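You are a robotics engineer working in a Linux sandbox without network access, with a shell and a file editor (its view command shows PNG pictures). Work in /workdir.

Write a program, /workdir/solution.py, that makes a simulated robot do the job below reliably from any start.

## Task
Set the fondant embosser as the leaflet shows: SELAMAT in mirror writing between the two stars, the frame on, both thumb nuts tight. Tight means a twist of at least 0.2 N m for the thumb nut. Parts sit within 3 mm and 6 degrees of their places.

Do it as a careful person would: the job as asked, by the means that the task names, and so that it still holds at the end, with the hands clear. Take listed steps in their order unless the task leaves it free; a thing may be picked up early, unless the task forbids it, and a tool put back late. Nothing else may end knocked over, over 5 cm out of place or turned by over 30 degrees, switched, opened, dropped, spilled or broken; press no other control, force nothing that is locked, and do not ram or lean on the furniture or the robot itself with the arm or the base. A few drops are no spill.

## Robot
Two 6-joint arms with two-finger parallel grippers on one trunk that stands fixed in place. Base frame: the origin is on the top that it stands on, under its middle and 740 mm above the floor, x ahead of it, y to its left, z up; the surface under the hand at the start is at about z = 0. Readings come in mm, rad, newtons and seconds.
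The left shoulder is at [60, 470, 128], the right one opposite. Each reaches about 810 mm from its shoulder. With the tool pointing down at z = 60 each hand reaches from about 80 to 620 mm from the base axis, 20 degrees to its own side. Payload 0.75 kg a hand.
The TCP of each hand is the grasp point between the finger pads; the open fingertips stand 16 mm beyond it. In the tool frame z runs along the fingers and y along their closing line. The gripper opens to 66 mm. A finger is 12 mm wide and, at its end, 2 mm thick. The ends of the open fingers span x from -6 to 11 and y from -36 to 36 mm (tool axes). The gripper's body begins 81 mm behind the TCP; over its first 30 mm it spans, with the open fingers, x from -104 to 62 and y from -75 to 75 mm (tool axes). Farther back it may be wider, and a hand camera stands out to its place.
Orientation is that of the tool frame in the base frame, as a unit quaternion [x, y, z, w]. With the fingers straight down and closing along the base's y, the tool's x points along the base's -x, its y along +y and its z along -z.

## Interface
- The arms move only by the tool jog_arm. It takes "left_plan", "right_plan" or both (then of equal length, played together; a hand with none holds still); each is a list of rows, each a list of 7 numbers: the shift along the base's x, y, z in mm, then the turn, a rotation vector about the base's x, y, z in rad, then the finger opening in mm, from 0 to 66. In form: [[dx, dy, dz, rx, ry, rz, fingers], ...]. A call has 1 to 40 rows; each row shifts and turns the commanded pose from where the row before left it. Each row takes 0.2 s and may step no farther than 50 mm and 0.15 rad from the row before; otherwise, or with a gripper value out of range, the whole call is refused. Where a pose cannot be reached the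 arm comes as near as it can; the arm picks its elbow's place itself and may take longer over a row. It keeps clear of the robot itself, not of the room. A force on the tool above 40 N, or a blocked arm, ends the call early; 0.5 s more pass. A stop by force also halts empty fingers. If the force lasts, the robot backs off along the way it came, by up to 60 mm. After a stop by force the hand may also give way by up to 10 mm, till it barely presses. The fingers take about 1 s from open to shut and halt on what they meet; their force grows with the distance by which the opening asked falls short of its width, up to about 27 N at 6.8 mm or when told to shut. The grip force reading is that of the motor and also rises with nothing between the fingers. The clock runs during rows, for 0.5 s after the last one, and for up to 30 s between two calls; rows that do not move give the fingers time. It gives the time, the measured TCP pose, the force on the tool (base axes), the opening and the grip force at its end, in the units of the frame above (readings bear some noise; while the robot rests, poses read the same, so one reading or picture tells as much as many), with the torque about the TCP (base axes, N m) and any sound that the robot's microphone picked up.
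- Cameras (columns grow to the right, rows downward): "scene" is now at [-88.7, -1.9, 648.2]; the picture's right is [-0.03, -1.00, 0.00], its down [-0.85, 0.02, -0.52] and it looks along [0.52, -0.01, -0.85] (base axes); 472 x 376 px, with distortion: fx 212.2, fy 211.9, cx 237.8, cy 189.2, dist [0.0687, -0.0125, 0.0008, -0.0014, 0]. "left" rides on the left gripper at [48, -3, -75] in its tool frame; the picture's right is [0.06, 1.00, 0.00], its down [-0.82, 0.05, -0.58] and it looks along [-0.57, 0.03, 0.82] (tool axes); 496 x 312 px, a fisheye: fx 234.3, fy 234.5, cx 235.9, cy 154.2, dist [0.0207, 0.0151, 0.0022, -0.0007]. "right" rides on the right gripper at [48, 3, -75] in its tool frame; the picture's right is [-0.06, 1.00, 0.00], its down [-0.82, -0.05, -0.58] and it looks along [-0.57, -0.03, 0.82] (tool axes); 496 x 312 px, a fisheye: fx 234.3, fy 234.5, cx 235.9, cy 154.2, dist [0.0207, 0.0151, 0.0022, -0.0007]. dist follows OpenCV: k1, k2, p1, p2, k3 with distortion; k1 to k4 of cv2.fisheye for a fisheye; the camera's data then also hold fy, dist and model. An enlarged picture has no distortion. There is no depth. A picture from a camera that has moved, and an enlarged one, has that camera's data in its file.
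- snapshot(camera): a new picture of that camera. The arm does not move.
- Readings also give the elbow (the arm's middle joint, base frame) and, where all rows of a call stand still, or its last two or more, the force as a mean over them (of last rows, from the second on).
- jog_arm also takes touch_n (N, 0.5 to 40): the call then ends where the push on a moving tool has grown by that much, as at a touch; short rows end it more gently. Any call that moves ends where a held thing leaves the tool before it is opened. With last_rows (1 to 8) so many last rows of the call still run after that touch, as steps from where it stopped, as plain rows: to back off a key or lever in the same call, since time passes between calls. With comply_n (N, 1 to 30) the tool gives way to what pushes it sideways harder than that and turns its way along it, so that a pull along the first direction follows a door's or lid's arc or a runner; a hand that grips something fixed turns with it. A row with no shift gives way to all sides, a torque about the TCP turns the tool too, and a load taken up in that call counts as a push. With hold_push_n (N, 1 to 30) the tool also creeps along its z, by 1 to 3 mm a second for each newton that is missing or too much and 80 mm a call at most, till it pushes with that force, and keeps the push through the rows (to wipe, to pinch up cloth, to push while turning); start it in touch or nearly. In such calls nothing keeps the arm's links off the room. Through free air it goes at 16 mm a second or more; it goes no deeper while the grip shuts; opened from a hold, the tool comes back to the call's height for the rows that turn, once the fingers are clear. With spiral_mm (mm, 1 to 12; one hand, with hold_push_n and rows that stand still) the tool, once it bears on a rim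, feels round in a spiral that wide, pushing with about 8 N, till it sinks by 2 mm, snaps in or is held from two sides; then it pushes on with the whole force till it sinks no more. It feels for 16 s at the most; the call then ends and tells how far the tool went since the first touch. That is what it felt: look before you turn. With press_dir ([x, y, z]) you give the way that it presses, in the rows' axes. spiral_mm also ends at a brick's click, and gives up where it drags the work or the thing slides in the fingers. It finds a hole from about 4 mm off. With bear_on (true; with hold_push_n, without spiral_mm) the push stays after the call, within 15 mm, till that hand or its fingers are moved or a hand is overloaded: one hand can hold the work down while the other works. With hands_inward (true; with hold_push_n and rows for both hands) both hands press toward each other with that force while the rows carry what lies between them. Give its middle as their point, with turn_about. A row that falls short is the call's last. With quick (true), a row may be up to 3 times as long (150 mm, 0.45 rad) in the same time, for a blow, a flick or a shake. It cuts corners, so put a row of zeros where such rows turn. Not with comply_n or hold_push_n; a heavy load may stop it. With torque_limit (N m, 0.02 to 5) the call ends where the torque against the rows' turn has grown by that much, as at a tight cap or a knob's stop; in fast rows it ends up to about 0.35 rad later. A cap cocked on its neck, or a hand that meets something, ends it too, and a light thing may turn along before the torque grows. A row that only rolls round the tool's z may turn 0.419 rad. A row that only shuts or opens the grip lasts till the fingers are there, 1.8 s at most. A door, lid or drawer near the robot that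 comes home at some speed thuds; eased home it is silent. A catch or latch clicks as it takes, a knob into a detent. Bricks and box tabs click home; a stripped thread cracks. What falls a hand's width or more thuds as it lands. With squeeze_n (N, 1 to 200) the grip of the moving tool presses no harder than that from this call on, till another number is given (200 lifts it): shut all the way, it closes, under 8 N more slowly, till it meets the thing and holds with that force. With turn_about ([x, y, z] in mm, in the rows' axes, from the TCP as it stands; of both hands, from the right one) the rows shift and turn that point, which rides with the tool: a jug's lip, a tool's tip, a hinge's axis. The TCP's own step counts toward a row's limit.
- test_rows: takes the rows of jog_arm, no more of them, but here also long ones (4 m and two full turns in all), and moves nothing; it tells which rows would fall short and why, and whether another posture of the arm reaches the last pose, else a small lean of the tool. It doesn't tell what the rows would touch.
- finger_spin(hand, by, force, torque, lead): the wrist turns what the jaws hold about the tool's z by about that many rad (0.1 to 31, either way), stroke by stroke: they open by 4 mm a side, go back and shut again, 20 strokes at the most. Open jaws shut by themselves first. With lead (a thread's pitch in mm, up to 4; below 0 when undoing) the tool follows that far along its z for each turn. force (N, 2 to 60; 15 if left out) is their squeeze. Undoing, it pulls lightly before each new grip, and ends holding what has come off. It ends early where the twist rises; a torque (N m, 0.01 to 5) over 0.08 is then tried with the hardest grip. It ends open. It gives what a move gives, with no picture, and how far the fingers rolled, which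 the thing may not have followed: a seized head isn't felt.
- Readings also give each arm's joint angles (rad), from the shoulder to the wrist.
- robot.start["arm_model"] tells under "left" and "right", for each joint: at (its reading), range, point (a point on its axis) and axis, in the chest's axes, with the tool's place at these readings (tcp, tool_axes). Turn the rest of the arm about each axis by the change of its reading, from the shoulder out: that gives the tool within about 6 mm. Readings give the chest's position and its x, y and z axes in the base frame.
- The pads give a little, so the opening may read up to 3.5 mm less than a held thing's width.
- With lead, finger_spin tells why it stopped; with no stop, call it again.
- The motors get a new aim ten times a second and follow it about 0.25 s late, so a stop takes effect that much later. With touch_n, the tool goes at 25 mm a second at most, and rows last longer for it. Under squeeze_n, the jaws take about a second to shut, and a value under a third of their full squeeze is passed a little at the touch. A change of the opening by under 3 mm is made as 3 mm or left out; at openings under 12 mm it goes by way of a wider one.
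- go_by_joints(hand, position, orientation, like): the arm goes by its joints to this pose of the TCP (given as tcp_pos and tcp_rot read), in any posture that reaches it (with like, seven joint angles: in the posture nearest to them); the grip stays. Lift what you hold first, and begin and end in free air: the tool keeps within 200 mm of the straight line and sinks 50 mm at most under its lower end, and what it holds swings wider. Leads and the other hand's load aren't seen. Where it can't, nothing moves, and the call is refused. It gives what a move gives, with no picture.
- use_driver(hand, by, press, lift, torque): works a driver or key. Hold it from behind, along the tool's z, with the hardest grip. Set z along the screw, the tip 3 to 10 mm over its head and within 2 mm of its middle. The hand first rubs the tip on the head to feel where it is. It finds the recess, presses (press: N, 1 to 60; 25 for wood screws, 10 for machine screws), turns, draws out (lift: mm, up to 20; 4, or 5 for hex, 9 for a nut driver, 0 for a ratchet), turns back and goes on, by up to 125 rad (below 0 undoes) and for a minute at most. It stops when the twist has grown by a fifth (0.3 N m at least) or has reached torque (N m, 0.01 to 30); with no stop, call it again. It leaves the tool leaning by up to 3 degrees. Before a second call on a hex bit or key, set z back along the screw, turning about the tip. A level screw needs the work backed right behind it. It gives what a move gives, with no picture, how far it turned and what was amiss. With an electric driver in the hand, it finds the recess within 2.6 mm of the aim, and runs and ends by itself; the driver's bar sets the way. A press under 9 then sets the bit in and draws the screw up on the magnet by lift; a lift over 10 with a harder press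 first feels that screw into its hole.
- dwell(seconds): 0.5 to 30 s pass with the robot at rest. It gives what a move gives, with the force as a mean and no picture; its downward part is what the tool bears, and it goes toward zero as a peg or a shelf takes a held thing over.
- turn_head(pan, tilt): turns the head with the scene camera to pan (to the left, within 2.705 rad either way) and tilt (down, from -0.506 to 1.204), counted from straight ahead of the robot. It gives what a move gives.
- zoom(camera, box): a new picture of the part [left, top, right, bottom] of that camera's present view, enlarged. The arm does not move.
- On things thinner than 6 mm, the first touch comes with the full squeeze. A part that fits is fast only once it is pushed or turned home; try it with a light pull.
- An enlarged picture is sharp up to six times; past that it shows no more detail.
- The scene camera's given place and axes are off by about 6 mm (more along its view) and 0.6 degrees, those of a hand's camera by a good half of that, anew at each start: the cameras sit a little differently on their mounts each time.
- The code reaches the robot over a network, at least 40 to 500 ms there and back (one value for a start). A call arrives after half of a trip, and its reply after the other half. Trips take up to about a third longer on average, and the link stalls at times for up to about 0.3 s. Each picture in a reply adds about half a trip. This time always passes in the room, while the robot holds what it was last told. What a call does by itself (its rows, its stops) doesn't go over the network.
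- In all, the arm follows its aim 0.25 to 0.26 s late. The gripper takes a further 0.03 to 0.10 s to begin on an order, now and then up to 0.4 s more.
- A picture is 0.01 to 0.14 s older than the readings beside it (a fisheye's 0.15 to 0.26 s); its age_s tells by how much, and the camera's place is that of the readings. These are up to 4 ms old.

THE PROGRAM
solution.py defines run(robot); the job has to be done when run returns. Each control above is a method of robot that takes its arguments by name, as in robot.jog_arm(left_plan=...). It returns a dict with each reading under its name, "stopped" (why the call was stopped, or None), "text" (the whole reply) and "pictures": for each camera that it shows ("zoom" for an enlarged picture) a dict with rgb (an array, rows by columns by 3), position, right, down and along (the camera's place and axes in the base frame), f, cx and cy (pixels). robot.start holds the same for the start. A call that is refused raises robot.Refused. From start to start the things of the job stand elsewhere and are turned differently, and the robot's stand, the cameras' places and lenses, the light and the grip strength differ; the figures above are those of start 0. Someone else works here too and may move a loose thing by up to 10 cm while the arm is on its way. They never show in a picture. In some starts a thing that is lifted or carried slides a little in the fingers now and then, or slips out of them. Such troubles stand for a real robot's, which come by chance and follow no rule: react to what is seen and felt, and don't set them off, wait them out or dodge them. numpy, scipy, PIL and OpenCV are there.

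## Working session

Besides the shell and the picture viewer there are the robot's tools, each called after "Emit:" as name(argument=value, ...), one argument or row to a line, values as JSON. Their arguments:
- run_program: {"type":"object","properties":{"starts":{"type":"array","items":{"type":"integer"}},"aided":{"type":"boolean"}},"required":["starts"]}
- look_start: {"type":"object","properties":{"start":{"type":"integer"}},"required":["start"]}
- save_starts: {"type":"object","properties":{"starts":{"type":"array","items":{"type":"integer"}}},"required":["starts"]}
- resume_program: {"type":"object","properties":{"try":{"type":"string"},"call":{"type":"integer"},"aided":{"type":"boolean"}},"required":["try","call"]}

Start 0 reads:
time: 0.0
left_tcp_pos: [306.7, 177.9, 259.9]
left_tcp_rot: [0.001, 1.0, 0.005, -0.004]
left_contact_force: [-0.2, -1.2, -0.2]
left_wrist_torque: [0.0, 0.01, 0.02]
left_gripper_width: 66.0
left_finger_force: 0.2
left_joint angles: [0.869, 0.093, 0.0, 1.349, 0.0, 1.712, 0.867]
left_elbow: [116.0, 402.9, 421.1]
right_tcp_pos: [332.1, -123.4, 227.5]
right_tcp_rot: [0.002, 1.0, -0.006, -0.003]
right_contact_force: [0.1, 0.8, -0.3]
right_wrist_torque: [-0.04, 0.01, 0.01]
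right_gripper_width: 66.0
right_finger_force: 0.1
right_joint angles: [0.906, 0.298, 0.0, 1.173, -0.002, 1.684, 0.908]
right_elbow: [149.1, -356.1, 397.1]
chest position: [-0.1, 0.1, 127.8]
chest axes: [[1.0, -0.0004, 0.0], [0.0004, 1.0, 0.0], [0.0, 0.0, 1.0]]
head pan, tilt: [-0.028, 1.021]
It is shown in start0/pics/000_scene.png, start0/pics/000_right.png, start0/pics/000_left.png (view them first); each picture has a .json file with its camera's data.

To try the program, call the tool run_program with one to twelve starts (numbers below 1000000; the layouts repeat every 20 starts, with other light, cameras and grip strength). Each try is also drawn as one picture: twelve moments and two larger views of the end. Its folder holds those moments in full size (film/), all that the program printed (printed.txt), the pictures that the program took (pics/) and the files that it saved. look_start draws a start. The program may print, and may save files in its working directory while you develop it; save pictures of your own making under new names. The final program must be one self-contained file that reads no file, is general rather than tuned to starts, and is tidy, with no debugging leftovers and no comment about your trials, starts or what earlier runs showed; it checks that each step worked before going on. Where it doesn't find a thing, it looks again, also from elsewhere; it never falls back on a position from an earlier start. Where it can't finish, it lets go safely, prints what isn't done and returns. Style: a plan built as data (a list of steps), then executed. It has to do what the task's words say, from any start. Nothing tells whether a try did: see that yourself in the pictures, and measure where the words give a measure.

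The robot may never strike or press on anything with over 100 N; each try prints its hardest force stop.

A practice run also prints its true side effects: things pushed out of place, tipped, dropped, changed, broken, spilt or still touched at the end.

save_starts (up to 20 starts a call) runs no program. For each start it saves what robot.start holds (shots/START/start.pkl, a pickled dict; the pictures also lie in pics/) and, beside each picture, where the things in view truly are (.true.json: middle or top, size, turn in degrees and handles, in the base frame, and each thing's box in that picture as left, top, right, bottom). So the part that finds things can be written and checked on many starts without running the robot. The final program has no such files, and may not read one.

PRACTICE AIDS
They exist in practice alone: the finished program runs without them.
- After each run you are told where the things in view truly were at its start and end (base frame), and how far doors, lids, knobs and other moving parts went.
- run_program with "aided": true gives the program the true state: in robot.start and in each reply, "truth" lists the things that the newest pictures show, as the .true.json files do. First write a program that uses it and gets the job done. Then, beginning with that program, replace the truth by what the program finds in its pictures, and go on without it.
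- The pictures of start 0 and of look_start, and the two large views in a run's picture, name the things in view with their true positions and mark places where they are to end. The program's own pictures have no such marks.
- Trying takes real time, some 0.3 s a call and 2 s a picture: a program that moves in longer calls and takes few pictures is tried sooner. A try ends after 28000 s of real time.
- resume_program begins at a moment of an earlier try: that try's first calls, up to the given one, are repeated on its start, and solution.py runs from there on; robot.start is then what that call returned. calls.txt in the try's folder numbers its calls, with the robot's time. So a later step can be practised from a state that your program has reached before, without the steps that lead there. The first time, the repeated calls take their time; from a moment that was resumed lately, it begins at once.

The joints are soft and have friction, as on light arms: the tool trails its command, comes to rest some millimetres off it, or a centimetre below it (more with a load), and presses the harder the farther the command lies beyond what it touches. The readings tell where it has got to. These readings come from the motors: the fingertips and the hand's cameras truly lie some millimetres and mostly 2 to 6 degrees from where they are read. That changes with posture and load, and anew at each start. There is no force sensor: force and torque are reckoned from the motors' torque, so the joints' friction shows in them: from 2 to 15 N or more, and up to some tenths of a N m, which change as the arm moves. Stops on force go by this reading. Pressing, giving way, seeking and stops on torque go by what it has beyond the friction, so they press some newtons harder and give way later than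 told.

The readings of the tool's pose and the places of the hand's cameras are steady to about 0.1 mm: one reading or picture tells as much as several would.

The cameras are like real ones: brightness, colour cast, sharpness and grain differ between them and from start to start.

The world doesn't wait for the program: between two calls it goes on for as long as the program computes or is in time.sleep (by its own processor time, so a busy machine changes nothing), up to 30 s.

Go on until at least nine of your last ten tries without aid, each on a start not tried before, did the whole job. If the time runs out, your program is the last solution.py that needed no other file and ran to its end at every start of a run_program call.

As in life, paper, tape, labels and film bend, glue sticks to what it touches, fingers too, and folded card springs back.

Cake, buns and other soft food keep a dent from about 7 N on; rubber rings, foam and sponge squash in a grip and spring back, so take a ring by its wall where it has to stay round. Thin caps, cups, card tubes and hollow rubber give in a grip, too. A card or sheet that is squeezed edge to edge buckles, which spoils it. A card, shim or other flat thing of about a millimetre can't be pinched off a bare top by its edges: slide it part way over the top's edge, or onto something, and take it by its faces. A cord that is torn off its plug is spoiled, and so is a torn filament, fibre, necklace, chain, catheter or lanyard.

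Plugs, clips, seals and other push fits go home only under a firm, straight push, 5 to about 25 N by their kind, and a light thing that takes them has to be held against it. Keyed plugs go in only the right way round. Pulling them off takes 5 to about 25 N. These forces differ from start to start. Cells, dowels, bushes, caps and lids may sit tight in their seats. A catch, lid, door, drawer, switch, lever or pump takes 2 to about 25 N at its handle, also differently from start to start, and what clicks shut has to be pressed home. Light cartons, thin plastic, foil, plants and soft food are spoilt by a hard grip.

```bash
cd /workdir; ls -laR . | head -50; cat start0/pics/*.json
```

```text
.:
total 16
drwxr-xr-x  4 agent agent 4096 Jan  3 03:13 .
drwxr-xr-x 22 root  root  4096 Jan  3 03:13 ..
drwxr-xr-x  2 agent agent 4096 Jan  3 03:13 pics
drwxr-xr-x  3 agent agent 4096 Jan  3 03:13 start0

./pics:
total 8
drwxr-xr-x 2 agent agent 4096 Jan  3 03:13 .
drwxr-xr-x 4 agent agent 4096 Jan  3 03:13 ..

./start0:
total 12
drwxr-xr-x 3 agent agent 4096 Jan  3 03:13 .
drwxr-xr-x 4 agent agent 4096 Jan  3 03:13 ..
drwxr-xr-x 2 agent agent 4096 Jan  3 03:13 pics

./start0/pics:
total 768
drwxr-xr-x 2 agent agent   4096 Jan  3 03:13 .
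drwxr-xr-x 3 agent agent   4096 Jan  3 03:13 ..
-rw-r--r-- 1 agent agent    271 Jan  1  1970 000_left.json
-rw-r--r-- 1 agent agent 224008 Jan  1  1970 000_left.png
-rw-r--r-- 1 agent agent    273 Jan  1  1970 000_right.json
-rw-r--r-- 1 agent agent 218532 Jan  1  1970 000_right.png
-rw-r--r-- 1 agent agent    274 Jan  1  1970 000_scene.json
-rw-r--r-- 1 agent agent 315703 Jan  1  1970 000_scene.png
{"position": [259.4, 175.2, 334.3], "right": [-0.0562, 0.9984, 0.0106], "down": [0.8218, 0.0403, 0.5684], "along": [0.5671, 0.0407, -0.8227], "f": 234.3, "cx": 235.9, "cy": 154.2, "fy": 234.5, "dist": [0.0207, 0.0151, 0.0022, -0.0007], "model": "fisheye", "age_s": 0.227}{"position": [285.4, -119.5, 300.9], "right": [0.0637, 0.998, -0.0115], "down": [0.8204, -0.0457, 0.5699], "along": [0.5682, -0.0457, -0.8217], "f": 234.3, "cx": 235.9, "cy": 154.2, "fy": 234.5, "dist": [0.0207, 0.0151, 0.0022, -0.0007], "model": "fisheye", "age_s": 0.251}{"position": [-88.7, -1.9, 648.2], "right": [-0.0286, -0.9996, 0.0], "down": [-0.8527, 0.0244, -0.5218], "along": [0.5216, -0.0149, -0.8531], "f": 212.2, "cx": 237.8, "cy": 189.2, "fy": 211.9, "dist": [0.0687, -0.0125, 0.0008, -0.0014, 0], "model": "radial", "age_s": 0.041}
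```

View /workdir/start0/pics/000_scene.png

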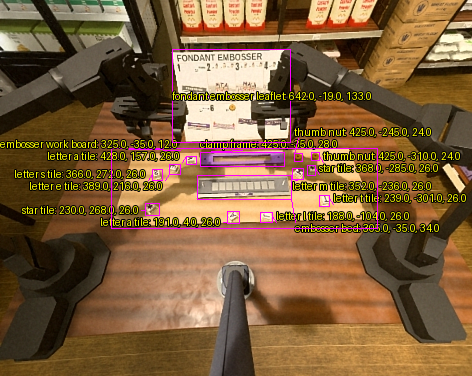

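View /workdir/start0/pics/000_right.png

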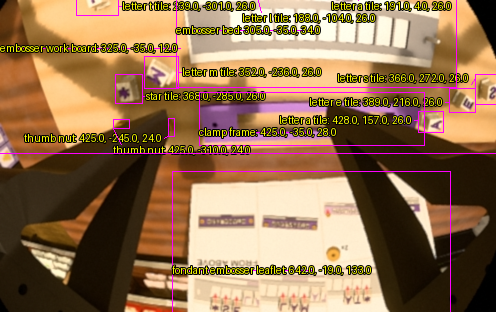

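View /workdir/start0/pics/000_left.png

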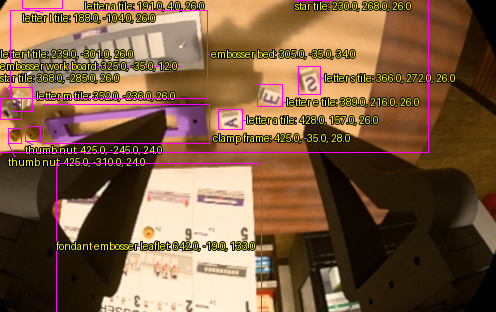

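Emit:
save_starts(
  starts=[0,1,2,3,4,5,6,7,8,9,10,11,12,13,14,15,16,17,18,19],
)

```text
shots/0: start.pkl, pics/000_scene.true.json, pics/000_right.true.json, pics/000_left.true.json
shots/1: start.pkl, pics/000_scene.true.json, pics/000_right.true.json, pics/000_left.true.json
shots/2: start.pkl, pics/000_scene.true.json, pics/000_right.true.json, pics/000_left.true.json
shots/3: start.pkl, pics/000_scene.true.json, pics/000_right.true.json, pics/000_left.true.json
shots/4: start.pkl, pics/000_scene.true.json, pics/000_right.true.json, pics/000_left.true.json
shots/5: start.pkl, pics/000_scene.true.json, pics/000_right.true.json, pics/000_left.true.json
shots/6: start.pkl, pics/000_scene.true.json, pics/000_right.true.json, pics/000_left.true.json
shots/7: start.pkl, pics/000_scene.true.json, pics/000_right.true.json, pics/000_left.true.json
shots/8: start.pkl, pics/000_scene.true.json, pics/000_right.true.json, pics/000_left.true.json
shots/9: start.pkl, pics/000_scene.true.json, pics/000_right.true.json, pics/000_left.true.json
shots/10: start.pkl, pics/000_scene.true.json, pics/000_right.true.json, pics/000_left.true.json
shots/11: start.pkl, pics/000_scene.true.json, pics/000_right.true.json, pics/000_left.true.json
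shots/12: start.pkl, pics/000_scene.true.json, pics/000_right.true.json, pics/000_left.true.json
shots/13: start.pkl, pics/000_scene.true.json, pics/000_right.true.json, pics/000_left.true.json
shots/14: start.pkl, pics/000_scene.true.json, pics/000_right.true.json, pics/000_left.true.json
shots/15: start.pkl, pics/000_scene.true.json, pics/000_right.true.json, pics/000_left.true.json
shots/16: start.pkl, pics/000_scene.true.json, pics/000_right.true.json, pics/000_left.true.json
shots/17: start.pkl, pics/000_scene.true.json, pics/000_right.true.json, pics/000_left.true.json
shots/18: start.pkl, pics/000_scene.true.json, pics/000_right.true.json, pics/000_left.true.json
shots/19: start.pkl, pics/000_scene.true.json, pics/000_right.true.json, pics/000_left.true.json
```

Emit:
look_start(
  start=1,
)

```text
time: 0.0
left_tcp_pos: [286.0, 209.9, 321.1]
left_tcp_rot: [0.0, 1.0, 0.004, -0.003]
left_contact_force: [0.2, -0.3, 0.8]
left_wrist_torque: [-0.01, -0.03, -0.01]
left_gripper_width: 66.0
left_finger_force: 0.3
left_joint angles: [0.855, 0.007, 0.0, 1.248, 0.0, 1.899, 0.855]
left_elbow: [101.0, 423.1, 428.0]
right_tcp_pos: [286.4, -50.4, 275.5]
right_tcp_rot: [0.0, 1.0, -0.007, -0.004]
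right_contact_force: [0.8, 0.2, -0.4]
right_wrist_torque: [0.0, 0.03, 0.01]
right_gripper_width: 66.0
right_finger_force: 0.0
right_joint angles: [1.077, 0.539, 0.0, 0.618, 0.0, 2.0, 1.075]
right_elbow: [156.9, -289.1, 355.1]
chest position: [-0.1, -0.1, 127.9]
chest axes: [[1.0, -0.0004, 0.0], [0.0004, 1.0, 0.0], [0.0, 0.0, 1.0]]
head pan, tilt: [0.028, 1.021]
pictures: runs/002_start1/pics/000_scene.png, runs/002_start1/pics/000_right.png, runs/002_start1/pics/000_left.png
```

```bash
cd /workdir; cat shots/0/pics/000_scene.true.json; echo; python3 -c "
import pickle
d=pickle.load(open('shots/0/start.pkl','rb'))
for k,v in d.items():
    if k=='pictures':
        for c,p in v.items(): print(c,{a:(b if a!='rgb' else b.shape) for a,b in p.items()})
    else: print(k,':',v)
"; nproc; free -g; python3 -c "import cv2,scipy,numpy,PIL;print(cv2.__version__,scipy.__version__,numpy.__version__,PIL.__version__)"; pip list 2>/dev/null
```

```text
{"time_s": 0.0, "things": [{"name": "star tile", "centre": [230.0, 268.0, 26.0], "size": [20.0, 34.0, 24.0], "yaw": 48.0, "tilt": 0, "foot_top_z": [14.0, 39.0], "box": [145, 203, 159, 215]}, {"name": "letter t tile", "centre": [239.0, -301.0, 26.0], "size": [20.0, 34.0, 24.0], "yaw": 96.0, "tilt": 0, "foot_top_z": [14.0, 39.0], "box": [319, 195, 329, 206]}, {"name": "letter a tile", "centre": [428.0, 157.0, 26.0], "size": [20.0, 34.0, 24.0], "yaw": -172.0, "tilt": 0, "foot_top_z": [14.0, 39.0], "box": [186, 156, 196, 164]}, {"name": "letter m tile", "centre": [352.0, -236.0, 26.0], "size": [20.0, 34.0, 24.0], "yaw": -39.0, "tilt": 0, "foot_top_z": [14.0, 39.0], "box": [292, 168, 303, 179]}, {"name": "letter a tile", "centre": [191.0, 4.0, 26.0], "size": [20.0, 34.0, 24.0], "yaw": 34.0, "tilt": 0, "foot_top_z": [14.0, 39.0], "box": [227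, 211, 239, 223]}, {"name": "letter l tile", "centre": [188.0, -104.0, 26.0], "size": [20.0, 34.0, 24.0], "yaw": 164.0, "tilt": 0, "foot_top_z": [14.0, 39.0], "box": [260, 212, 272, 222]}, {"name": "letter e tile", "centre": [389.0, 216.0, 26.0], "size": [20.0, 34.0, 24.0], "yaw": -17.0, "tilt": 0, "foot_top_z": [14.0, 39.0], "box": [169, 164, 180, 174]}, {"name": "letter s tile", "centre": [366.0, 272.0, 26.0], "size": [20.0, 34.0, 24.0], "yaw": 110.0, "tilt": 0, "foot_top_z": [14.0, 39.0], "box": [152, 169, 162, 180]}, {"name": "star tile", "centre": [368.0, -285.0, 26.0], "size": [20.0, 34.0, 24.0], "yaw": -92.0, "tilt": 0, "foot_top_z": [14.0, 39.0], "box": [307, 165, 315, 175]}, {"name": "clamp frame", "centre": [425.0, -35.0, 28.0], "size": [310.0, 52.0, 8.0], "yaw": -90.0, "tilt": 0, "foot_top_z": [24.0, 32.0], "box": [200, 152, 284, 166]}, {"name": "thumb nut", "centre": [425.0, -245.0, 24.0], "size": [27.0, 27.0, 20.0], "yaw": 180.0, "tilt": 0, "foot_top_z": [14.0, 34.0], "box": [294, 153, 302, 161]}, {"name": "thumb nut", "centre": [425.0, -310.0, 24.0], "size": [27.0, 27.0, 20.0], "yaw": 180.0, "tilt": 0, "foot_top_z": [14.0, 34.0], "box": [311, 152, 319, 160]}, {"name": "embosser bed", "centre": [305.0, -35.0, 34.0], "size": [320.0, 80.0, 41.0], "yaw": -90.0, "tilt": 0, "foot_top_z": [14.0, 55.0], "box": [197, 175, 291, 199]}, {"name": "embosser work board", "centre": [325.0, -35.0, 12.0], "size": [840.0, 300.0, 24.0], "yaw": -90.0, "tilt": 0, "foot_top_z": [0.0, 24.0], "box": [111, 148, 377, 228]}, {"name": "fondant embosser leaflet", "centre": [642.0, -19.0, 133.0], "size": [420.0, 193.0, 265.0], "yaw": -89.0, "tilt": 0, "foot_top_z": [0.0, 265.0], "box": [172, 49, 290, 142]}]}
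stopped : None
text : time: 0.0
left_tcp_pos: [306.7, 177.9, 259.9]
left_tcp_rot: [0.001, 1.0, 0.005, -0.004]
left_contact_force: [-0.2, -1.2, -0.2]
left_wrist_torque: [0.0, 0.01, 0.02]
left_gripper_width: 66.0
left_finger_force: 0.2
left_joint angles: [0.869, 0.093, 0.0, 1.349, 0.0, 1.712, 0.867]
left_elbow: [116.0, 402.9, 421.1]
right_tcp_pos: [332.1, -123.4, 227.5]
right_tcp_rot: [0.002, 1.0, -0.006, -0.003]
right_contact_force: [0.1, 0.8, -0.3]
right_wrist_torque: [-0.04, 0.01, 0.01]
right_gripper_width: 66.0
right_finger_force: 0.1
right_joint angles: [0.906, 0.298, 0.0, 1.173, -0.002, 1.684, 0.908]
right_elbow: [149.1, -356.1, 397.1]
chest position: [-0.1, 0.1, 127.8]
chest axes: [[1.0, -0.0004, 0.0], [0.0004, 1.0, 0.0], [0.0, 0.0, 1.0]]
head pan, tilt: [-0.028, 1.021]
time : 0.0
left_tcp_pos : [306.7, 177.9, 259.9]
left_tcp_rot : [0.001, 1.0, 0.005, -0.004]
left_contact_force : [-0.2, -1.2, -0.2]
left_wrist_torque : [0.0, 0.01, 0.02]
left_gripper_width : 66.0
left_finger_force : 0.2
left_joint angles : [0.869, 0.093, 0.0, 1.349, 0.0, 1.712, 0.867]
left_elbow : [116.0, 402.9, 421.1]
right_tcp_pos : [332.1, -123.4, 227.5]
right_tcp_rot : [0.002, 1.0, -0.006, -0.003]
right_contact_force : [0.1, 0.8, -0.3]
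right_wrist_torque : [-0.04, 0.01, 0.01]
right_gripper_width : 66.0
right_finger_force : 0.1
right_joint angles : [0.906, 0.298, 0.0, 1.173, -0.002, 1.684, 0.908]
right_elbow : [149.1, -356.1, 397.1]
chest position : [-0.1, 0.1, 127.8]
chest axes : [[1.0, -0.0004, 0.0], [0.0004, 1.0, 0.0], [0.0, 0.0, 1.0]]
head pan, tilt : [-0.028, 1.021]
scene {'position': array([-88.7,  -1.9, 648.2]), 'right': array([-0.0286, -0.9996,  0.    ]), 'down': array([-0.8527,  0.0244, -0.5218]), 'along': array([ 0.5216, -0.0149, -0.8531]), 'f': 212.2, 'cx': 237.8, 'cy': 189.2, 'fy': 211.9, 'dist': array([ 0.0687, -0.0125,  0.0008, -0.0014,  0.    ]), 'model': 'radial', 'age_s': 0.041, 'rgb': (376, 472, 3)}
right {'position': array([ 285.4, -119.5,  300.9]), 'right': array([ 0.0637,  0.998 , -0.0115]), 'down': array([ 0.8204, -0.0457,  0.5699]), 'along': array([ 0.5682, -0.0457, -0.8217]), 'f': 234.3, 'cx': 235.9, 'cy': 154.2, 'fy': 234.5, 'dist': array([ 0.0207,  0.0151,  0.0022, -0.0007]), 'model': 'fisheye', 'age_s': 0.251, 'rgb': (312, 496, 3)}
left {'position': array([259.4, 175.2, 334.3]), 'right': array([-0.0562,  0.9984,  0.0106]), 'down': array([0.8218, 0.0403, 0.5684]), 'along': array([ 0.5671,  0.0407, -0.8227]), 'f': 234.3, 'cx': 235.9, 'cy': 154.2, 'fy': 234.5, 'dist': array([ 0.0207,  0.0151,  0.0022, -0.0007]), 'model': 'fisheye', 'age_s': 0.227, 'rgb': (312, 496, 3)}
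arm_model : {'left': {'at': [0.86935, 0.09268, 0.00017, 1.34949, 0.0007, 1.71269, 0.86656], 'range': [[-3.05433, 3.05433], [-1.81514, 1.22173], [0.0, 0.0], [0.03491, 3.10669], [-3.05433, 3.05433], [-1.8326, 2.19911], [-3.05433, 3.05433]], 'point': [[60.0, 470.0, -48.0], [60.0, 470.0, 0.0], [60.0, 470.0, 0.0], [116.2, 403.5, 293.2], [244.2, 252.0, 318.9], [308.2, 176.2, 331.7], [307.2, 177.2, 227.0]], 'axis': [[0.0, 0.0, -1.0], [0.7639, 0.6453, 0.0], [0.0, 0.0, 0.0], [0.7639, 0.6453, 0.0], [-0.64, 0.7576, -0.1282], [0.764, 0.6452, -0.0007], [0.0092, -0.0098, 0.9999]], 'slides': [False, False, False, False, False, False, False], 'tcp': [306.4, 178.2, 132.0], 'tool_axes': [[-1.0, 0.0021, 0.0084], [0.0022, 1.0, 0.0098], [-0.0084, 0.0098, -0.9999]]}, 'right': {'at': [0.906, 0.29758, 0.0, 1.17373, -0.00157, 1.68407, 0.90775], 'range': [[-3.05433, 3.05433], [-1.81514, 1.22173], [0.0, 0.0], [0.03491, 3.10669], [-3.05433, 3.05433], [-1.8326, 2.19911], [-3.05433, 3.05433]], 'point': [[60.0, -470.0, -48.0], [60.0, -470.0, 0.0], [60.0, -470.0, 0.0], [149.4, -355.9, 269.4], [272.2, -199.3, 289.2], [333.5, -121.0, 299.2], [332.8, -122.2, 194.4]], 'axis': [[0.0, 0.0, 1.0], [-0.7871, 0.6169, 0.0], [0.0, 0.0, 0.0], [-0.7871, 0.6169, 0.0], [0.6138, 0.7832, 0.0993], [-0.787, 0.617, -0.0016], [-0.0073, -0.0118, -0.9999]], 'slides': [False, False, False, False, False, False, False], 'tcp': [332.2, -123.4, 99.5], 'tool_axes': [[-1.0, 0.0026, 0.0064], [0.0026, 0.9999, -0.0119], [-0.0065, -0.0118, -0.9999]]}}
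2
               total        used        free      shared  buff/cache   available
Mem:               3           0           3           0           0           3
Swap:              0           0           0
4.12.0 1.16.1 2.3.5 12.3.0
```

View /workdir/runs/002_start1/pics/000_scene.png

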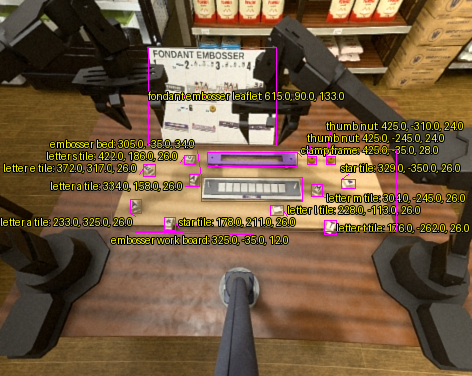

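```bash
cd /workdir; python3 -c "
import json,pickle
for s in range(20):
    t=json.load(open(f'shots/{s}/pics/000_scene.true.json'))['things']
    d=pickle.load(open(f'shots/{s}/start.pkl','rb'))
    print('==',s,d['left_tcp_pos'],d['right_tcp_pos'],d['chest position'],d['head pan, tilt'], d['pictures']['scene']['position'], d['pictures']['scene']['f'], d['pictures']['left']['f'])
    print('  ', '; '.join(f\"{x['name'].replace('letter ','').replace(' tile','')} {x['centre']} {x['yaw']}\" for x in t))
"
cat > solution.py <<'EOF'
import numpy as np
def run(robot):
    s=robot.start
    r=robot.jog_arm(left_plan=[[0,40,10,0,0,0,66]]*5, right_plan=[[0,-40,15,0,0,0,66]]*5)
    print(r['text'])
    r=robot.snapshot(camera='scene'); print(r['text'])
    r=robot.zoom(camera='scene',box=[165,42,295,146]); print(r['text'])
    print({k:v for k,v in r['pictures']['zoom'].items() if k!='rgb'}, r['pictures']['zoom']['rgb'].shape)
    for b in ([170,45,235,100],[228,45,293,100],[170,90,235,145],[228,90,293,145],[190,140,300,210],[140,145,210,220],[280,145,345,215],[215,195,280,235]):
        r=robot.zoom(camera='scene',box=b); print(r['text'])
        print({k:v for k,v in r['pictures']['zoom'].items() if k!='rgb'}, r['pictures']['zoom']['rgb'].shape)
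EOF
```

```text
== 0 [306.7, 177.9, 259.9] [332.1, -123.4, 227.5] [-0.1, 0.1, 127.8] [-0.028, 1.021] [-88.7  -1.9 648.2] 212.2 234.3
   star [230.0, 268.0, 26.0] 48.0; t [239.0, -301.0, 26.0] 96.0; a [428.0, 157.0, 26.0] -172.0; m [352.0, -236.0, 26.0] -39.0; a [191.0, 4.0, 26.0] 34.0; l [188.0, -104.0, 26.0] 164.0; e [389.0, 216.0, 26.0] -17.0; s [366.0, 272.0, 26.0] 110.0; star [368.0, -285.0, 26.0] -92.0; clamp frame [425.0, -35.0, 28.0] -90.0; thumb nut [425.0, -245.0, 24.0] 180.0; thumb nut [425.0, -310.0, 24.0] 180.0; embosser bed [305.0, -35.0, 34.0] -90.0; embosser work board [325.0, -35.0, 12.0] -90.0; fondant embosser leaflet [642.0, -19.0, 133.0] -89.0
== 1 [286.0, 209.9, 321.1] [286.4, -50.4, 275.5] [-0.1, -0.1, 127.9] [0.028, 1.021] [-88.6   2.  648.3] 228.7 234.3
   star [178.0, 211.0, 26.0] -96.0; t [176.0, -262.0, 26.0] -118.0; a [334.0, 158.0, 26.0] -106.0; m [304.0, -245.0, 26.0] -121.0; a [233.0, 325.0, 26.0] -60.0; l [228.0, -113.0, 26.0] 15.0; e [372.0, 317.0, 26.0] 139.0; s [422.0, 186.0, 26.0] -11.0; star [329.0, -350.0, 26.0] 13.0; clamp frame [425.0, -35.0, 28.0] -90.0; thumb nut [425.0, -245.0, 24.0] 180.0; thumb nut [425.0, -310.0, 24.0] 180.0; embosser bed [305.0, -35.0, 34.0] -90.0; embosser work board [325.0, -35.0, 12.0] -90.0; fondant embosser leaflet [615.0, 90.0, 133.0] -91.0
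== 2 [271.8, 227.8, 306.6] [287.1, -40.9, 255.0] [-0.0, 0.1, 127.9] [-0.058, 1.159] [-98.9  -3.4 639.2] 194.6 234.3
   star [207.0, 235.0, 26.0] -110.0; t [203.0, -130.0, 26.0] -67.0; a [345.0, 225.0, 26.0] -87.0; m [345.0, -195.0, 26.0] -93.0; a [177.0, 8.0, 26.0] -79.0; l [213.0, -279.0, 26.0] 128.0; e [401.0, 367.0, 26.0] 108.0; s [281.0, 374.0, 26.0] -116.0; star [449.0, -349.0, 26.0] 142.0; clamp frame [425.0, 15.0, 28.0] -90.0; thumb nut [425.0, -195.0, 24.0] 180.0; thumb nut [428.0, -240.0, 24.0] 3.0; embosser bed [305.0, 15.0, 34.0] -90.0; embosser work board [325.0, 15.0, 12.0] -90.0; fondant embosser leaflet [605.0, 60.0, 133.0] -87.0
== 3 [363.1, 208.4, 227.6] [281.8, -69.5, 250.5] [-0.0, -0.0, 128.2] [-0.176, 1.086] [-94.2 -11.7 643.9] 169.5 234.3
   star [230.0, 279.0, 26.0] -94.0; t [162.0, -291.0, 20.0] -117.0; a [372.0, -38.0, 26.0] 179.0; m [312.0, -243.0, 26.0] 110.0; a [182.0, 22.0, 26.0] -135.0; l [273.0, -362.0, 26.0] -111.0; e [347.0, 187.0, 26.0] -77.0; s [501.0, 231.0, 10.0] -5.0; star [353.0, -339.0, 26.0] -31.0; clamp frame [425.0, -35.0, 28.0] -90.0; thumb nut [435.0, -223.0, 24.0] -10.0; thumb nut [425.0, -310.0, 24.0] 180.0; embosser bed [305.0, -35.0, 34.0] -90.0; embosser work board [325.0, -35.0, 12.0] -90.0; fondant embosser leaflet [626.0, -64.0, 133.0] -80.0
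== 4 [340.9, 243.3, 228.7] [344.8, -81.9, 226.4] [-0.1, 0.1, 127.8] [-0.187, 1.14] [-98.4 -11.6 640.3] 183.5 234.3
   star [228.0, 318.0, 26.0] 54.0; t [204.0, -140.0, 26.0] -124.0; a [387.0, 159.0, 26.0] 45.0; m [369.0, -236.0, 26.0] 73.0; a [197.0, 139.0, 26.0] -63.0; l [218.0, 37.0, 26.0] 28.0; e [308.0, 200.0, 26.0] 114.0; s [416.0, 272.0, 26.0] 164.0; star [403.0, -394.0, 26.0] 30.0; clamp frame [425.0, -35.0, 28.0] -90.0; thumb nut [420.0, -237.0, 24.0] 162.0; thumb nut [425.0, -310.0, 24.0] 180.0; embosser bed [305.0, -35.0, 34.0] -90.0; embosser work board [325.0, -35.0, 12.0] -90.0; fondant embosser leaflet [620.0, -87.0, 133.0] -89.0
== 5 [280.8, 217.0, 297.9] [345.4, -78.8, 226.8] [0.1, -0.1, 128.0] [-0.211, 1.105] [-96.1 -13.6 642.6] 177.9 234.3
   star [242.0, 301.0, 26.0] 173.0; t [186.0, -279.0, 26.0] -146.0; a [371.0, 36.0, 26.0] -173.0; m [315.0, -249.0, 26.0] 8.0; a [158.0, 130.0, 19.0] 77.0; l [212.0, -383.0, 26.0] 150.0; e [289.0, 265.0, 26.0] 93.0; s [322.0, 217.0, 26.0] 56.0; star [288.0, -390.0, 26.0] -28.0; clamp frame [425.0, -35.0, 28.0] -90.0; thumb nut [425.0, -245.0, 24.0] 180.0; thumb nut [425.0, -310.0, 24.0] 180.0; embosser bed [305.0, -35.0, 34.0] -90.0; embosser work board [325.0, -35.0, 12.0] -90.0; fondant embosser leaflet [612.0, -69.0, 133.0] -95.0
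== 6 [331.2, 126.4, 228.2] [339.1, -100.7, 226.7] [-0.1, 0.1, 127.9] [-0.037, 0.904] [-81.1  -2.9 657.2] 172.4 234.3
   star [230.0, 154.0, 26.0] 67.0; t [143.0, -322.0, 10.0] -145.0; a [372.0, 154.0, 26.0] 105.0; m [368.0, -247.0, 26.0] -173.0; a [145.0, 161.0, 10.0] 52.0; l [228.0, -359.0, 26.0] -70.0; e [460.0, 203.0, 26.0] -29.0; s [333.0, 302.0, 26.0] -75.0; star [316.0, -333.0, 26.0] -138.0; clamp frame [425.0, -35.0, 28.0] -90.0; thumb nut [425.0, -245.0, 24.0] 180.0; thumb nut [425.0, -310.0, 24.0] 180.0; embosser bed [305.0, -35.0, 34.0] -90.0; embosser work board [325.0, -35.0, 12.0] -90.0; fondant embosser leaflet [628.0, -102.0, 133.0] -86.0
== 7 [365.4, 203.5, 227.7] [340.9, -98.0, 227.1] [-0.0, 0.0, 128.0] [-0.051, 0.972] [-85.3  -3.7 651.9] 226.6 234.3
   star [145.0, 148.0, 10.0] 156.0; t [157.0, -271.0, 19.0] 81.0; a [388.0, 153.0, 26.0] -28.0; m [316.0, -240.0, 26.0] 81.0; a [201.0, -61.0, 26.0] -125.0; l [141.0, 28.0, 10.0] -39.0; e [289.0, 271.0, 26.0] -170.0; s [451.0, 257.0, 26.0] 154.0; star [301.0, -340.0, 26.0] 90.0; clamp frame [425.0, -35.0, 28.0] -90.0; thumb nut [425.0, -245.0, 24.0] 180.0; thumb nut [431.0, -317.0, 24.0] 104.0; embosser bed [305.0, -35.0, 34.0] -90.0; embosser work board [325.0, -35.0, 12.0] -90.0; fondant embosser leaflet [596.0, 8.0, 133.0] -90.0
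== 8 [357.4, 218.3, 227.9] [327.9, -134.3, 226.7] [-0.1, 0.0, 128.0] [-0.201, 0.922] [-83.7 -15.5 655.7] 176.1 234.3
   star [225.0, 286.0, 26.0] -123.0; t [161.0, -298.0, 19.0] 90.0; a [345.0, 175.0, 26.0] -87.0; m [372.0, -252.0, 26.0] 82.0; a [182.0, 141.0, 26.0] 179.0; l [236.0, -38.0, 26.0] -175.0; e [466.0, 226.0, 26.0] -90.0; s [324.0, 232.0, 26.0] -97.0; star [377.0, -402.0, 26.0] 15.0; clamp frame [425.0, -35.0, 28.0] -90.0; thumb nut [425.0, -245.0, 24.0] -180.0; thumb nut [425.0, -310.0, 24.0] -180.0; embosser bed [305.0, -35.0, 34.0] -90.0; embosser work board [325.0, -35.0, 12.0] -90.0; fondant embosser leaflet [622.0, -103.0, 133.0] -94.0
== 9 [281.0, 216.8, 298.0] [349.9, -54.9, 226.6] [-0.2, -0.0, 127.9] [-0.037, 0.878] [-79.5  -2.9 659.3] 208.6 234.3
   star [270.0, 320.0, 26.0] -146.0; t [203.0, -134.0, 26.0] -167.0; a [370.0, 51.0, 26.0] 174.0; m [347.0, -228.0, 26.0] -93.0; a [202.0, 21.0, 26.0] 119.0; l [217.0, -213.0, 26.0] 47.0; e [394.0, 317.0, 26.0] -97.0; s [452.0, 259.0, 26.0] -157.0; star [381.0, -373.0, 26.0] 168.0; clamp frame [425.0, -35.0, 28.0] -90.0; thumb nut [407.0, -252.0, 24.0] 123.0; thumb nut [423.0, -320.0, 24.0] 59.0; embosser bed [305.0, -35.0, 34.0] -90.0; embosser work board [325.0, -35.0, 12.0] -90.0; fondant embosser leaflet [620.0, 1.0, 133.0] -94.0
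== 10 [312.8, 166.7, 253.0] [331.0, -126.2, 227.6] [-0.2, 0.0, 127.8] [-0.047, 1.042] [-90.1  -3.2 646.9] 181.4 234.3
   star [214.0, 88.0, 26.0] 114.0; t [159.0, -325.0, 10.0] 17.0; a [376.0, 164.0, 26.0] -109.0; m [345.0, -245.0, 26.0] -93.0; a [185.0, 284.0, 26.0] -68.0; l [205.0, -177.0, 26.0] 158.0; e [416.0, 238.0, 26.0] 131.0; s [352.0, 205.0, 26.0] 104.0; star [327.0, -407.0, 26.0] -157.0; clamp frame [425.0, -35.0, 28.0] -90.0; thumb nut [425.0, -245.0, 24.0] 180.0; thumb nut [440.0, -296.0, 24.0] 134.0; embosser bed [305.0, -35.0, 34.0] -90.0; embosser work board [325.0, -35.0, 12.0] -90.0; fondant embosser leaflet [613.0, -152.0, 133.0] -83.0
== 11 [358.0, 216.6, 228.3] [274.5, -95.5, 283.4] [-0.0, 0.1, 128.0] [-0.031, 0.965] [-85.   -2.4 652.4] 193.8 234.3
   star [248.0, 255.0, 26.0] -102.0; t [216.0, -19.0, 26.0] 52.0; a [396.0, 163.0, 26.0] -164.0; m [283.0, -228.0, 26.0] -50.0; a [235.0, 162.0, 26.0] 80.0; l [180.0, -110.0, 26.0] -31.0; e [468.0, 209.0, 26.0] -152.0; s [347.0, 270.0, 26.0] -34.0; star [430.0, -384.0, 26.0] -11.0; clamp frame [425.0, -35.0, 28.0] -90.0; thumb nut [433.0, -225.0, 24.0] -159.0; thumb nut [425.0, -310.0, 24.0] 180.0; embosser bed [305.0, -35.0, 34.0] -90.0; embosser work board [325.0, -35.0, 12.0] -90.0; fondant embosser leaflet [637.0, -105.0, 133.0] -85.0
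== 12 [325.6, 140.9, 228.2] [345.6, -77.7, 226.1] [0.0, 0.1, 128.0] [0.009, 1.028] [-8.910e+01  6.000e-01  6.478e+02] 234.8 234.3
   star [209.0, 120.0, 26.0] 118.0; t [265.0, -260.0, 26.0] -142.0; a [284.0, 162.0, 26.0] 166.0; m [316.0, -231.0, 26.0] -26.0; a [191.0, 28.0, 26.0] -34.0; l [207.0, -363.0, 26.0] -28.0; e [329.0, 321.0, 26.0] -13.0; s [278.0, 335.0, 26.0] -24.0; star [396.0, -408.0, 26.0] 86.0; clamp frame [425.0, -35.0, 28.0] -90.0; thumb nut [425.0, -245.0, 24.0] 180.0; thumb nut [425.0, -310.0, 24.0] 180.0; embosser bed [305.0, -35.0, 34.0] -90.0; embosser work board [325.0, -35.0, 12.0] -90.0; fondant embosser leaflet [603.0, -37.0, 133.0] -92.0
== 13 [316.9, 159.8, 228.3] [325.5, -139.9, 258.2] [-0.1, -0.1, 128.1] [-0.016, 0.955] [-84.2  -1.2 653.2] 215.7 234.3
   star [225.0, 73.0, 26.0] -3.0; t [269.0, -397.0, 26.0] 133.0; a [395.0, 161.0, 26.0] 150.0; m [371.0, -206.0, 26.0] 171.0; a [234.0, 5.0, 26.0] 89.0; l [202.0, -136.0, 26.0] -26.0; e [397.0, 322.0, 26.0] 154.0; s [325.0, 296.0, 26.0] -141.0; star [374.0, -338.0, 26.0] -120.0; clamp frame [425.0, -35.0, 28.0] -90.0; thumb nut [425.0, -245.0, 24.0] 180.0; thumb nut [440.0, -298.0, 24.0] 88.0; embosser bed [305.0, -35.0, 34.0] -90.0; embosser work board [325.0, -35.0, 12.0] -90.0; fondant embosser leaflet [636.0, -61.0, 133.0] -98.0
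== 14 [331.6, 125.3, 228.2] [333.0, -120.6, 228.1] [-0.0, -0.1, 128.1] [-0.072, 1.091] [-93.7  -4.7 643.5] 203.8 234.3
   star [159.0, 84.0, 19.0] -130.0; t [241.0, -396.0, 26.0] 16.0; a [345.0, 175.0, 26.0] -87.0; m [304.0, -249.0, 26.0] 167.0; a [204.0, 195.0, 26.0] -154.0; l [202.0, -321.0, 26.0] 42.0; e [444.0, 228.0, 26.0] 74.0; s [314.0, 293.0, 26.0] -146.0; star [287.0, -406.0, 26.0] -9.0; clamp frame [425.0, -35.0, 28.0] -90.0; thumb nut [425.0, -245.0, 24.0] 180.0; thumb nut [425.0, -310.0, 24.0] 180.0; embosser bed [305.0, -35.0, 34.0] -90.0; embosser work board [325.0, -35.0, 12.0] -90.0; fondant embosser leaflet [614.0, -136.0, 133.0] -93.0
== 15 [289.4, 205.2, 314.7] [275.7, -91.0, 281.5] [-0.0, -0.2, 128.0] [-0.016, 1.033] [-89.5  -1.1 647.5] 202.7 234.3
   star [256.0, 297.0, 26.0] -1.0; t [231.0, -336.0, 26.0] 11.0; a [414.0, 157.0, 26.0] -81.0; m [345.0, -245.0, 26.0] -93.0; a [160.0, 211.0, 19.0] 89.0; l [197.0, -184.0, 26.0] -162.0; e [311.0, 298.0, 26.0] -101.0; s [321.0, 214.0, 26.0] 8.0; star [391.0, -405.0, 26.0] 62.0; clamp frame [425.0, -35.0, 28.0] -90.0; thumb nut [425.0, -245.0, 24.0] 180.0; thumb nut [425.0, -310.0, 24.0] 180.0; embosser bed [305.0, -35.0, 34.0] -90.0; embosser work board [325.0, -35.0, 12.0] -90.0; fondant embosser leaflet [596.0, -4.0, 133.0] -90.0
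== 16 [342.5, 93.2, 227.5] [356.8, -217.8, 227.3] [-0.0, -0.1, 127.9] [-0.3, 0.956] [-87.7 -22.3 653.1] 180.7 234.3
   star [179.0, 129.0, 26.0] -62.0; t [210.0, -155.0, 26.0] -21.0; a [462.0, 115.0, 26.0] -96.0; m [345.0, -295.0, 26.0] -93.0; a [202.0, -211.0, 26.0] 86.0; l [193.0, -343.0, 26.0] 139.0; e [457.0, 202.0, 26.0] 123.0; s [349.0, 152.0, 26.0] -87.0; star [304.0, -458.0, 26.0] -72.0; clamp frame [425.0, -85.0, 28.0] -90.0; thumb nut [425.0, -295.0, 24.0] 180.0; thumb nut [425.0, -360.0, 24.0] 180.0; embosser bed [305.0, -85.0, 34.0] -90.0; embosser work board [325.0, -85.0, 12.0] -90.0; fondant embosser leaflet [596.0, -69.0, 133.0] -91.0
== 17 [280.6, 217.1, 299.1] [346.5, -72.7, 226.7] [0.1, 0.1, 128.0] [0.017, 0.86] [-75.3   1.5 656.7] 176.2 234.3
   star [177.0, 102.0, 26.0] 175.0; t [219.0, -22.0, 26.0] 82.0; a [301.0, 231.0, 26.0] 94.0; m [330.0, -176.0, 26.0] 179.0; a [234.0, 126.0, 26.0] -20.0; l [201.0, -161.0, 26.0] 38.0; e [506.0, 298.0, 10.0] 135.0; s [399.0, 374.0, 26.0] 55.0; star [442.0, -357.0, 26.0] 81.0; clamp frame [425.0, 15.0, 28.0] -90.0; thumb nut [429.0, -176.0, 24.0] -136.0; thumb nut [425.0, -241.0, 24.0] 60.0; embosser bed [305.0, 15.0, 34.0] -90.0; embosser work board [325.0, 15.0, 12.0] -90.0; fondant embosser leaflet [602.0, 54.0, 133.0] -94.0
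== 18 [327.4, 135.7, 257.4] [324.9, -141.4, 228.0] [-0.2, 0.1, 128.0] [-0.086, 1.016] [-88.5  -6.  648.7] 233.6 234.3
   star [177.0, 167.0, 26.0] 26.0; t [229.0, -64.0, 26.0] -169.0; a [379.0, 147.0, 26.0] -105.0; m [285.0, -248.0, 26.0] 92.0; a [197.0, 66.0, 26.0] -93.0; l [156.0, -134.0, 18.0] -101.0; e [397.0, 294.0, 26.0] -87.0; s [311.0, 295.0, 26.0] 155.0; star [291.0, -363.0, 26.0] -52.0; clamp frame [425.0, -35.0, 28.0] -90.0; thumb nut [425.0, -245.0, 24.0] 180.0; thumb nut [425.0, -310.0, 24.0] 180.0; embosser bed [305.0, -35.0, 34.0] -90.0; embosser work board [325.0, -35.0, 12.0] -90.0; fondant embosser leaflet [612.0, -65.0, 133.0] -90.0
== 19 [343.5, 88.8, 227.8] [321.3, -151.0, 273.0] [0.1, -0.1, 127.9] [-0.145, 0.901] [-81.7 -11.4 657.5] 169.0 234.3
   star [232.0, -70.0, 26.0] 53.0; t [229.0, -340.0, 26.0] -115.0; a [472.0, 181.0, 26.0] -177.0; m [345.0, -245.0, 26.0] -93.0; a [228.0, 223.0, 26.0] -123.0; l [258.0, -286.0, 26.0] 113.0; e [386.0, 297.0, 26.0] -65.0; s [275.0, 306.0, 26.0] 161.0; star [323.0, -388.0, 26.0] -25.0; clamp frame [425.0, -35.0, 28.0] -90.0; thumb nut [425.0, -245.0, 24.0] 180.0; thumb nut [444.0, -307.0, 24.0] 168.0; embosser bed [305.0, -35.0, 34.0] -90.0; embosser work board [325.0, -35.0, 12.0] -90.0; fondant embosser leaflet [631.0, -22.0, 133.0] -90.0
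```

Emit:
run_program(
  starts=[0],
  aided=true,
)

```text
start 0: the program ran to its end; ended at 3 s after 11 calls; force stops 0; side effects: none; picture: runs/003_start0/film.png
truly, at the start (base frame, mm): star tile middle [230.0, 268.0, 26.0], turned 48.0 degrees; letter t tile middle [239.0, -301.0, 26.0], turned 96.0 degrees; letter a tile middle [428.0, 157.0, 26.0], turned -172.0 degrees; letter m tile middle [352.0, -236.0, 26.0], turned -39.0 degrees; letter a tile middle [191.0, 4.0, 26.0], turned 34.0 degrees; letter l tile middle [188.0, -104.0, 26.0], turned 164.0 degrees; letter e tile middle [389.0, 216.0, 26.0], turned -17.0 degrees; letter s tile middle [366.0, 272.0, 26.0], turned 110.0 degrees; star tile middle [368.0, -285.0, 26.0], turned -92.0 degrees; clamp frame middle [425.0, -35.0, 28.0], turned -90.0 degrees; thumb nut middle [425.0, -245.0, 24.0], turned 180.0 degrees; thumb nut middle [425.0, -310.0, 24.0], turned 180.0 degrees; embosser bed middle [305.0, -35.0, 34.0], turned -90.0 degrees; embosser work board middle [325.0, -35.0, 12.0], turned -90.0 degrees; fondant embosser leaflet middle [642.0, -19.0, 133.0], turned -89.0 degrees
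truly, at the end (base frame, mm): star tile middle [230.0, 268.0, 26.0], turned 48.0 degrees; letter t tile middle [239.0, -301.0, 26.0], turned 96.0 degrees; letter a tile middle [428.0, 157.0, 26.0], turned -172.0 degrees; letter m tile middle [352.0, -236.0, 26.0], turned -39.0 degrees; letter a tile middle [191.0, 4.0, 26.0], turned 34.0 degrees; letter l tile middle [188.0, -104.0, 26.0], turned 164.0 degrees; letter e tile middle [389.0, 216.0, 26.0], turned -17.0 degrees; letter s tile middle [366.0, 272.0, 26.0], turned 110.0 degrees; star tile middle [368.0, -285.0, 26.0], turned -92.0 degrees; clamp frame middle [425.0, -35.0, 28.0], turned -90.0 degrees; thumb nut middle [425.0, -245.0, 24.0], turned 180.0 degrees; thumb nut middle [425.0, -310.0, 24.0], turned 180.0 degrees; embosser bed middle [305.0, -35.0, 34.0], turned -90.0 degrees; embosser work board middle [325.0, -35.0, 12.0], turned -90.0 degrees
0.    ]), 'down': array([-0.8527,  0.024 , -0.5218]), 'along': array([ 0.5216, -0.0147, -0.8531]), 'f': 777.2, 'cx': 263.6, 'cy': 529.1, 'age_s': 0.036} (376, 472, 3)
7.11 times; it has an f, cx and cy of its own
{'position': array([-88.7,  -2. , 648.2]), 'right': array([-0.0282, -0.9996,  0.    ]), 'down': array([-0.8527,  0.024 , -0.5218]), 'along': array([ 0.5216, -0.0147, -0.8531]), 'f': 1508.7, 'cx': 481.6, 'cy': 1000.5, 'age_s': 0.04} (376, 472, 3)
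7.16 times; it has an f, cx and cy of its own
{'position': array([-88.7,  -2. , 648.2]), 'right': array([-0.0282, -0.9996,  0.    ]), 'down': array([-0.8527,  0.024 , -0.5218]), 'along': array([ 0.5216, -0.0147, -0.8531]), 'f': 1519.8, 'cx': 75.2, 'cy': 1007.3, 'age_s': 0.031} (376, 472, 3)
6.95 times; it has an f, cx and cy of its own
{'position': array([-88.7,  -2. , 648.2]), 'right': array([-0.0282, -0.9996,  0.    ]), 'down': array([-0.8527,  0.024 , -0.5218]), 'along': array([ 0.5216, -0.0147, -0.8531]), 'f': 1474.2, 'cx': 478.4, 'cy': 681.0, 'age_s': 0.034} (376, 472, 3)
6.97 times; it has an f, cx and cy of its own
{'position': array([-88.7,  -2. , 648.2]), 'right': array([-0.0282, -0.9996,  0.    ]), 'down': array([-0.8527,  0.024 , -0.5218]), 'along': array([ 0.5216, -0.0147, -0.8531]), 'f': 1478.4, 'cx': 78.8, 'cy': 682.9, 'age_s': 0.015} (376, 472, 3)
4.31 times; it has an f, cx and cy of its own
{'position': array([-88.7,  -2. , 648.2]), 'right': array([-0.0282, -0.9996,  0.    ]), 'down': array([-0.8527,  0.024 , -0.5218]), 'along': array([ 0.5216, -0.0147, -0.8531]), 'f': 914.7, 'cx': 205.0, 'cy': 249.1, 'age_s': 0.029} (376, 472, 3)
5.03 times; it has an f, cx and cy of its own
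{'position': array([-88.7,  -2. , 648.2]), 'right': array([-0.0282, -0.9996,  0.    ]), 'down': array([-0.8527,  0.024 , -0.5218]), 'along': array([ 0.5216, -0.0147, -0.8531]), 'f': 1066.7, 'cx': 547.6, 'cy': 221.5, 'age_s': 0.033} (376, 472, 3)
5.39 times; it has an f, cx and cy of its own
{'position': array([-88.7,  -2. , 648.2]), 'right': array([-0.0282, -0.9996,  0.    ]), 'down': array([-0.8527,  0.024 , -0.5218]), 'along': array([ 0.5216, -0.0147, -0.8531]), 'f': 1143.6, 'cx': -162.1, 'cy': 237.6, 'age_s': 0.033} (376, 472, 3)
7.28 times; it has an f, cx and cy of its own
{'position': array([-88.7,  -2. , 648.2]), 'right': array([-0.0282, -0.9996,  0.    ]), 'down': array([-0.8527,  0.024 , -0.5218]), 'along': array([ 0.5216, -0.0147, -0.8531]), 'f': 1544.1, 'cx': 165.7, 'cy': 0.5, 'age_s': 0.034} (376, 472, 3)
```

```bash
cd /workdir; ls -R runs/003_start0; cat runs/003_start0/calls.txt; head -30 runs/003_start0/printed.txt
```

```text
runs/003_start0:
calls.txt
film
film.png
pics
printed.txt
solution.py

runs/003_start0/film:
00_0s.png
01_0s.png
02_0s.png
03_2s.png
04_2s.png
05_2s.png
06_2s.png
07_2s.png
08_2s.png
09_3s.png
10_3s.png
11_3s.png

runs/003_start0/pics:
000_left.json
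000_left.png
000_right.json
000_right.png
000_scene.json
000_scene.png
002_scene.json
002_scene.png
003_zoom.json
003_zoom.png
004_zoom.json
004_zoom.png
005_zoom.json
005_zoom.png
006_zoom.json
006_zoom.png
007_zoom.json
007_zoom.png
008_zoom.json
008_zoom.png
009_zoom.json
009_zoom.png
010_zoom.json
010_zoom.png
011_zoom.json
011_zoom.png
1 1.6 s jog_arm
2 1.7 s snapshot
3 1.9 s zoom
4 2.1 s zoom
5 2.2 s zoom
6 2.4 s zoom
7 2.6 s zoom
8 2.8 s zoom
9 3.0 s zoom
10 3.1 s zoom
11 3.4 s zoom
time: 1.6
left_tcp_pos: [309.8, 374.1, 311.5]
left_tcp_rot: [0.0, 1.0, 0.001, -0.006]
left_contact_force: [3.6, -2.4, 1.9]
left_wrist_torque: [-0.13, -0.19, 0.04]
left_gripper_width: 66.0
left_finger_force: 0.0
left_joint angles: [0.365, -0.26, 0.0, 1.567, 0.002, 1.847, 0.363]
left_elbow: [41.9, 477.1, 433.1]
right_tcp_pos: [335.9, -320.0, 301.5]
right_tcp_rot: [0.0, 1.0, -0.004, -0.006]
right_contact_force: [5.5, 2.4, 2.7]
right_wrist_torque: [0.07, -0.17, -0.05]
right_gripper_width: 66.0
right_finger_force: 0.0
right_joint angles: [0.499, -0.113, 0.0, 1.456, -0.002, 1.817, 0.497]
right_elbow: [82.0, -458.2, 433.1]
left joints allow a turn about the tool's z of: [3.316, -2.618]
right joints allow a turn about the tool's z of: [2.443, -3.491]
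chest position: [-0.1, 0.1, 127.8]
chest axes: [[1.0, 0.0, 0.0], [0.0, 1.0, 0.0], [0.0, 0.0, 1.0]]
head pan, tilt: [-0.028, 1.021]
taken
3.66 times; it has an f, cx and cy of its own
{'position': array([-88.7,  -2. , 648.2]), 'right': array([-0.0282, -0.9996,  0.    ]), 'down': array([-0.8527,  0.024 , -0.5218]), 'along': array([ 0.5216, -0.0147, -0.8531]), 'f': 777.2, 'cx': 263.6, 'cy': 529.1, 'age_s': 0.036} (376, 472, 3)
7.11 times; it has an f, cx and cy of its own
{'position': array([-88.7,  -2. , 648.2]), 'right': array([-0.0282, -0.9996,  0.    ]), 'down': array([-0.8527,  0.024 , -0.5218]), 'along': array([ 0.5216, -0.0147, -0.8531]), 'f': 1508.7, 'cx': 481.6, 'cy': 1000.5, 'age_s': 0.04} (376, 472, 3)
7.16 times; it has an f, cx and cy of its own
{'position': array([-88.7,  -2. , 648.2]), 'right': array([-0.0282, -0.9996,  0.    ]), 'down': array([-0.8527,  0.024 , -0.5218]), 'along': array([ 0.5216, -0.0147, -0.8531]), 'f': 1519.8, 'cx': 75.2, 'cy': 1007.3, 'age_s': 0.031} (376, 472, 3)
6.95 times; it has an f, cx and cy of its own
```

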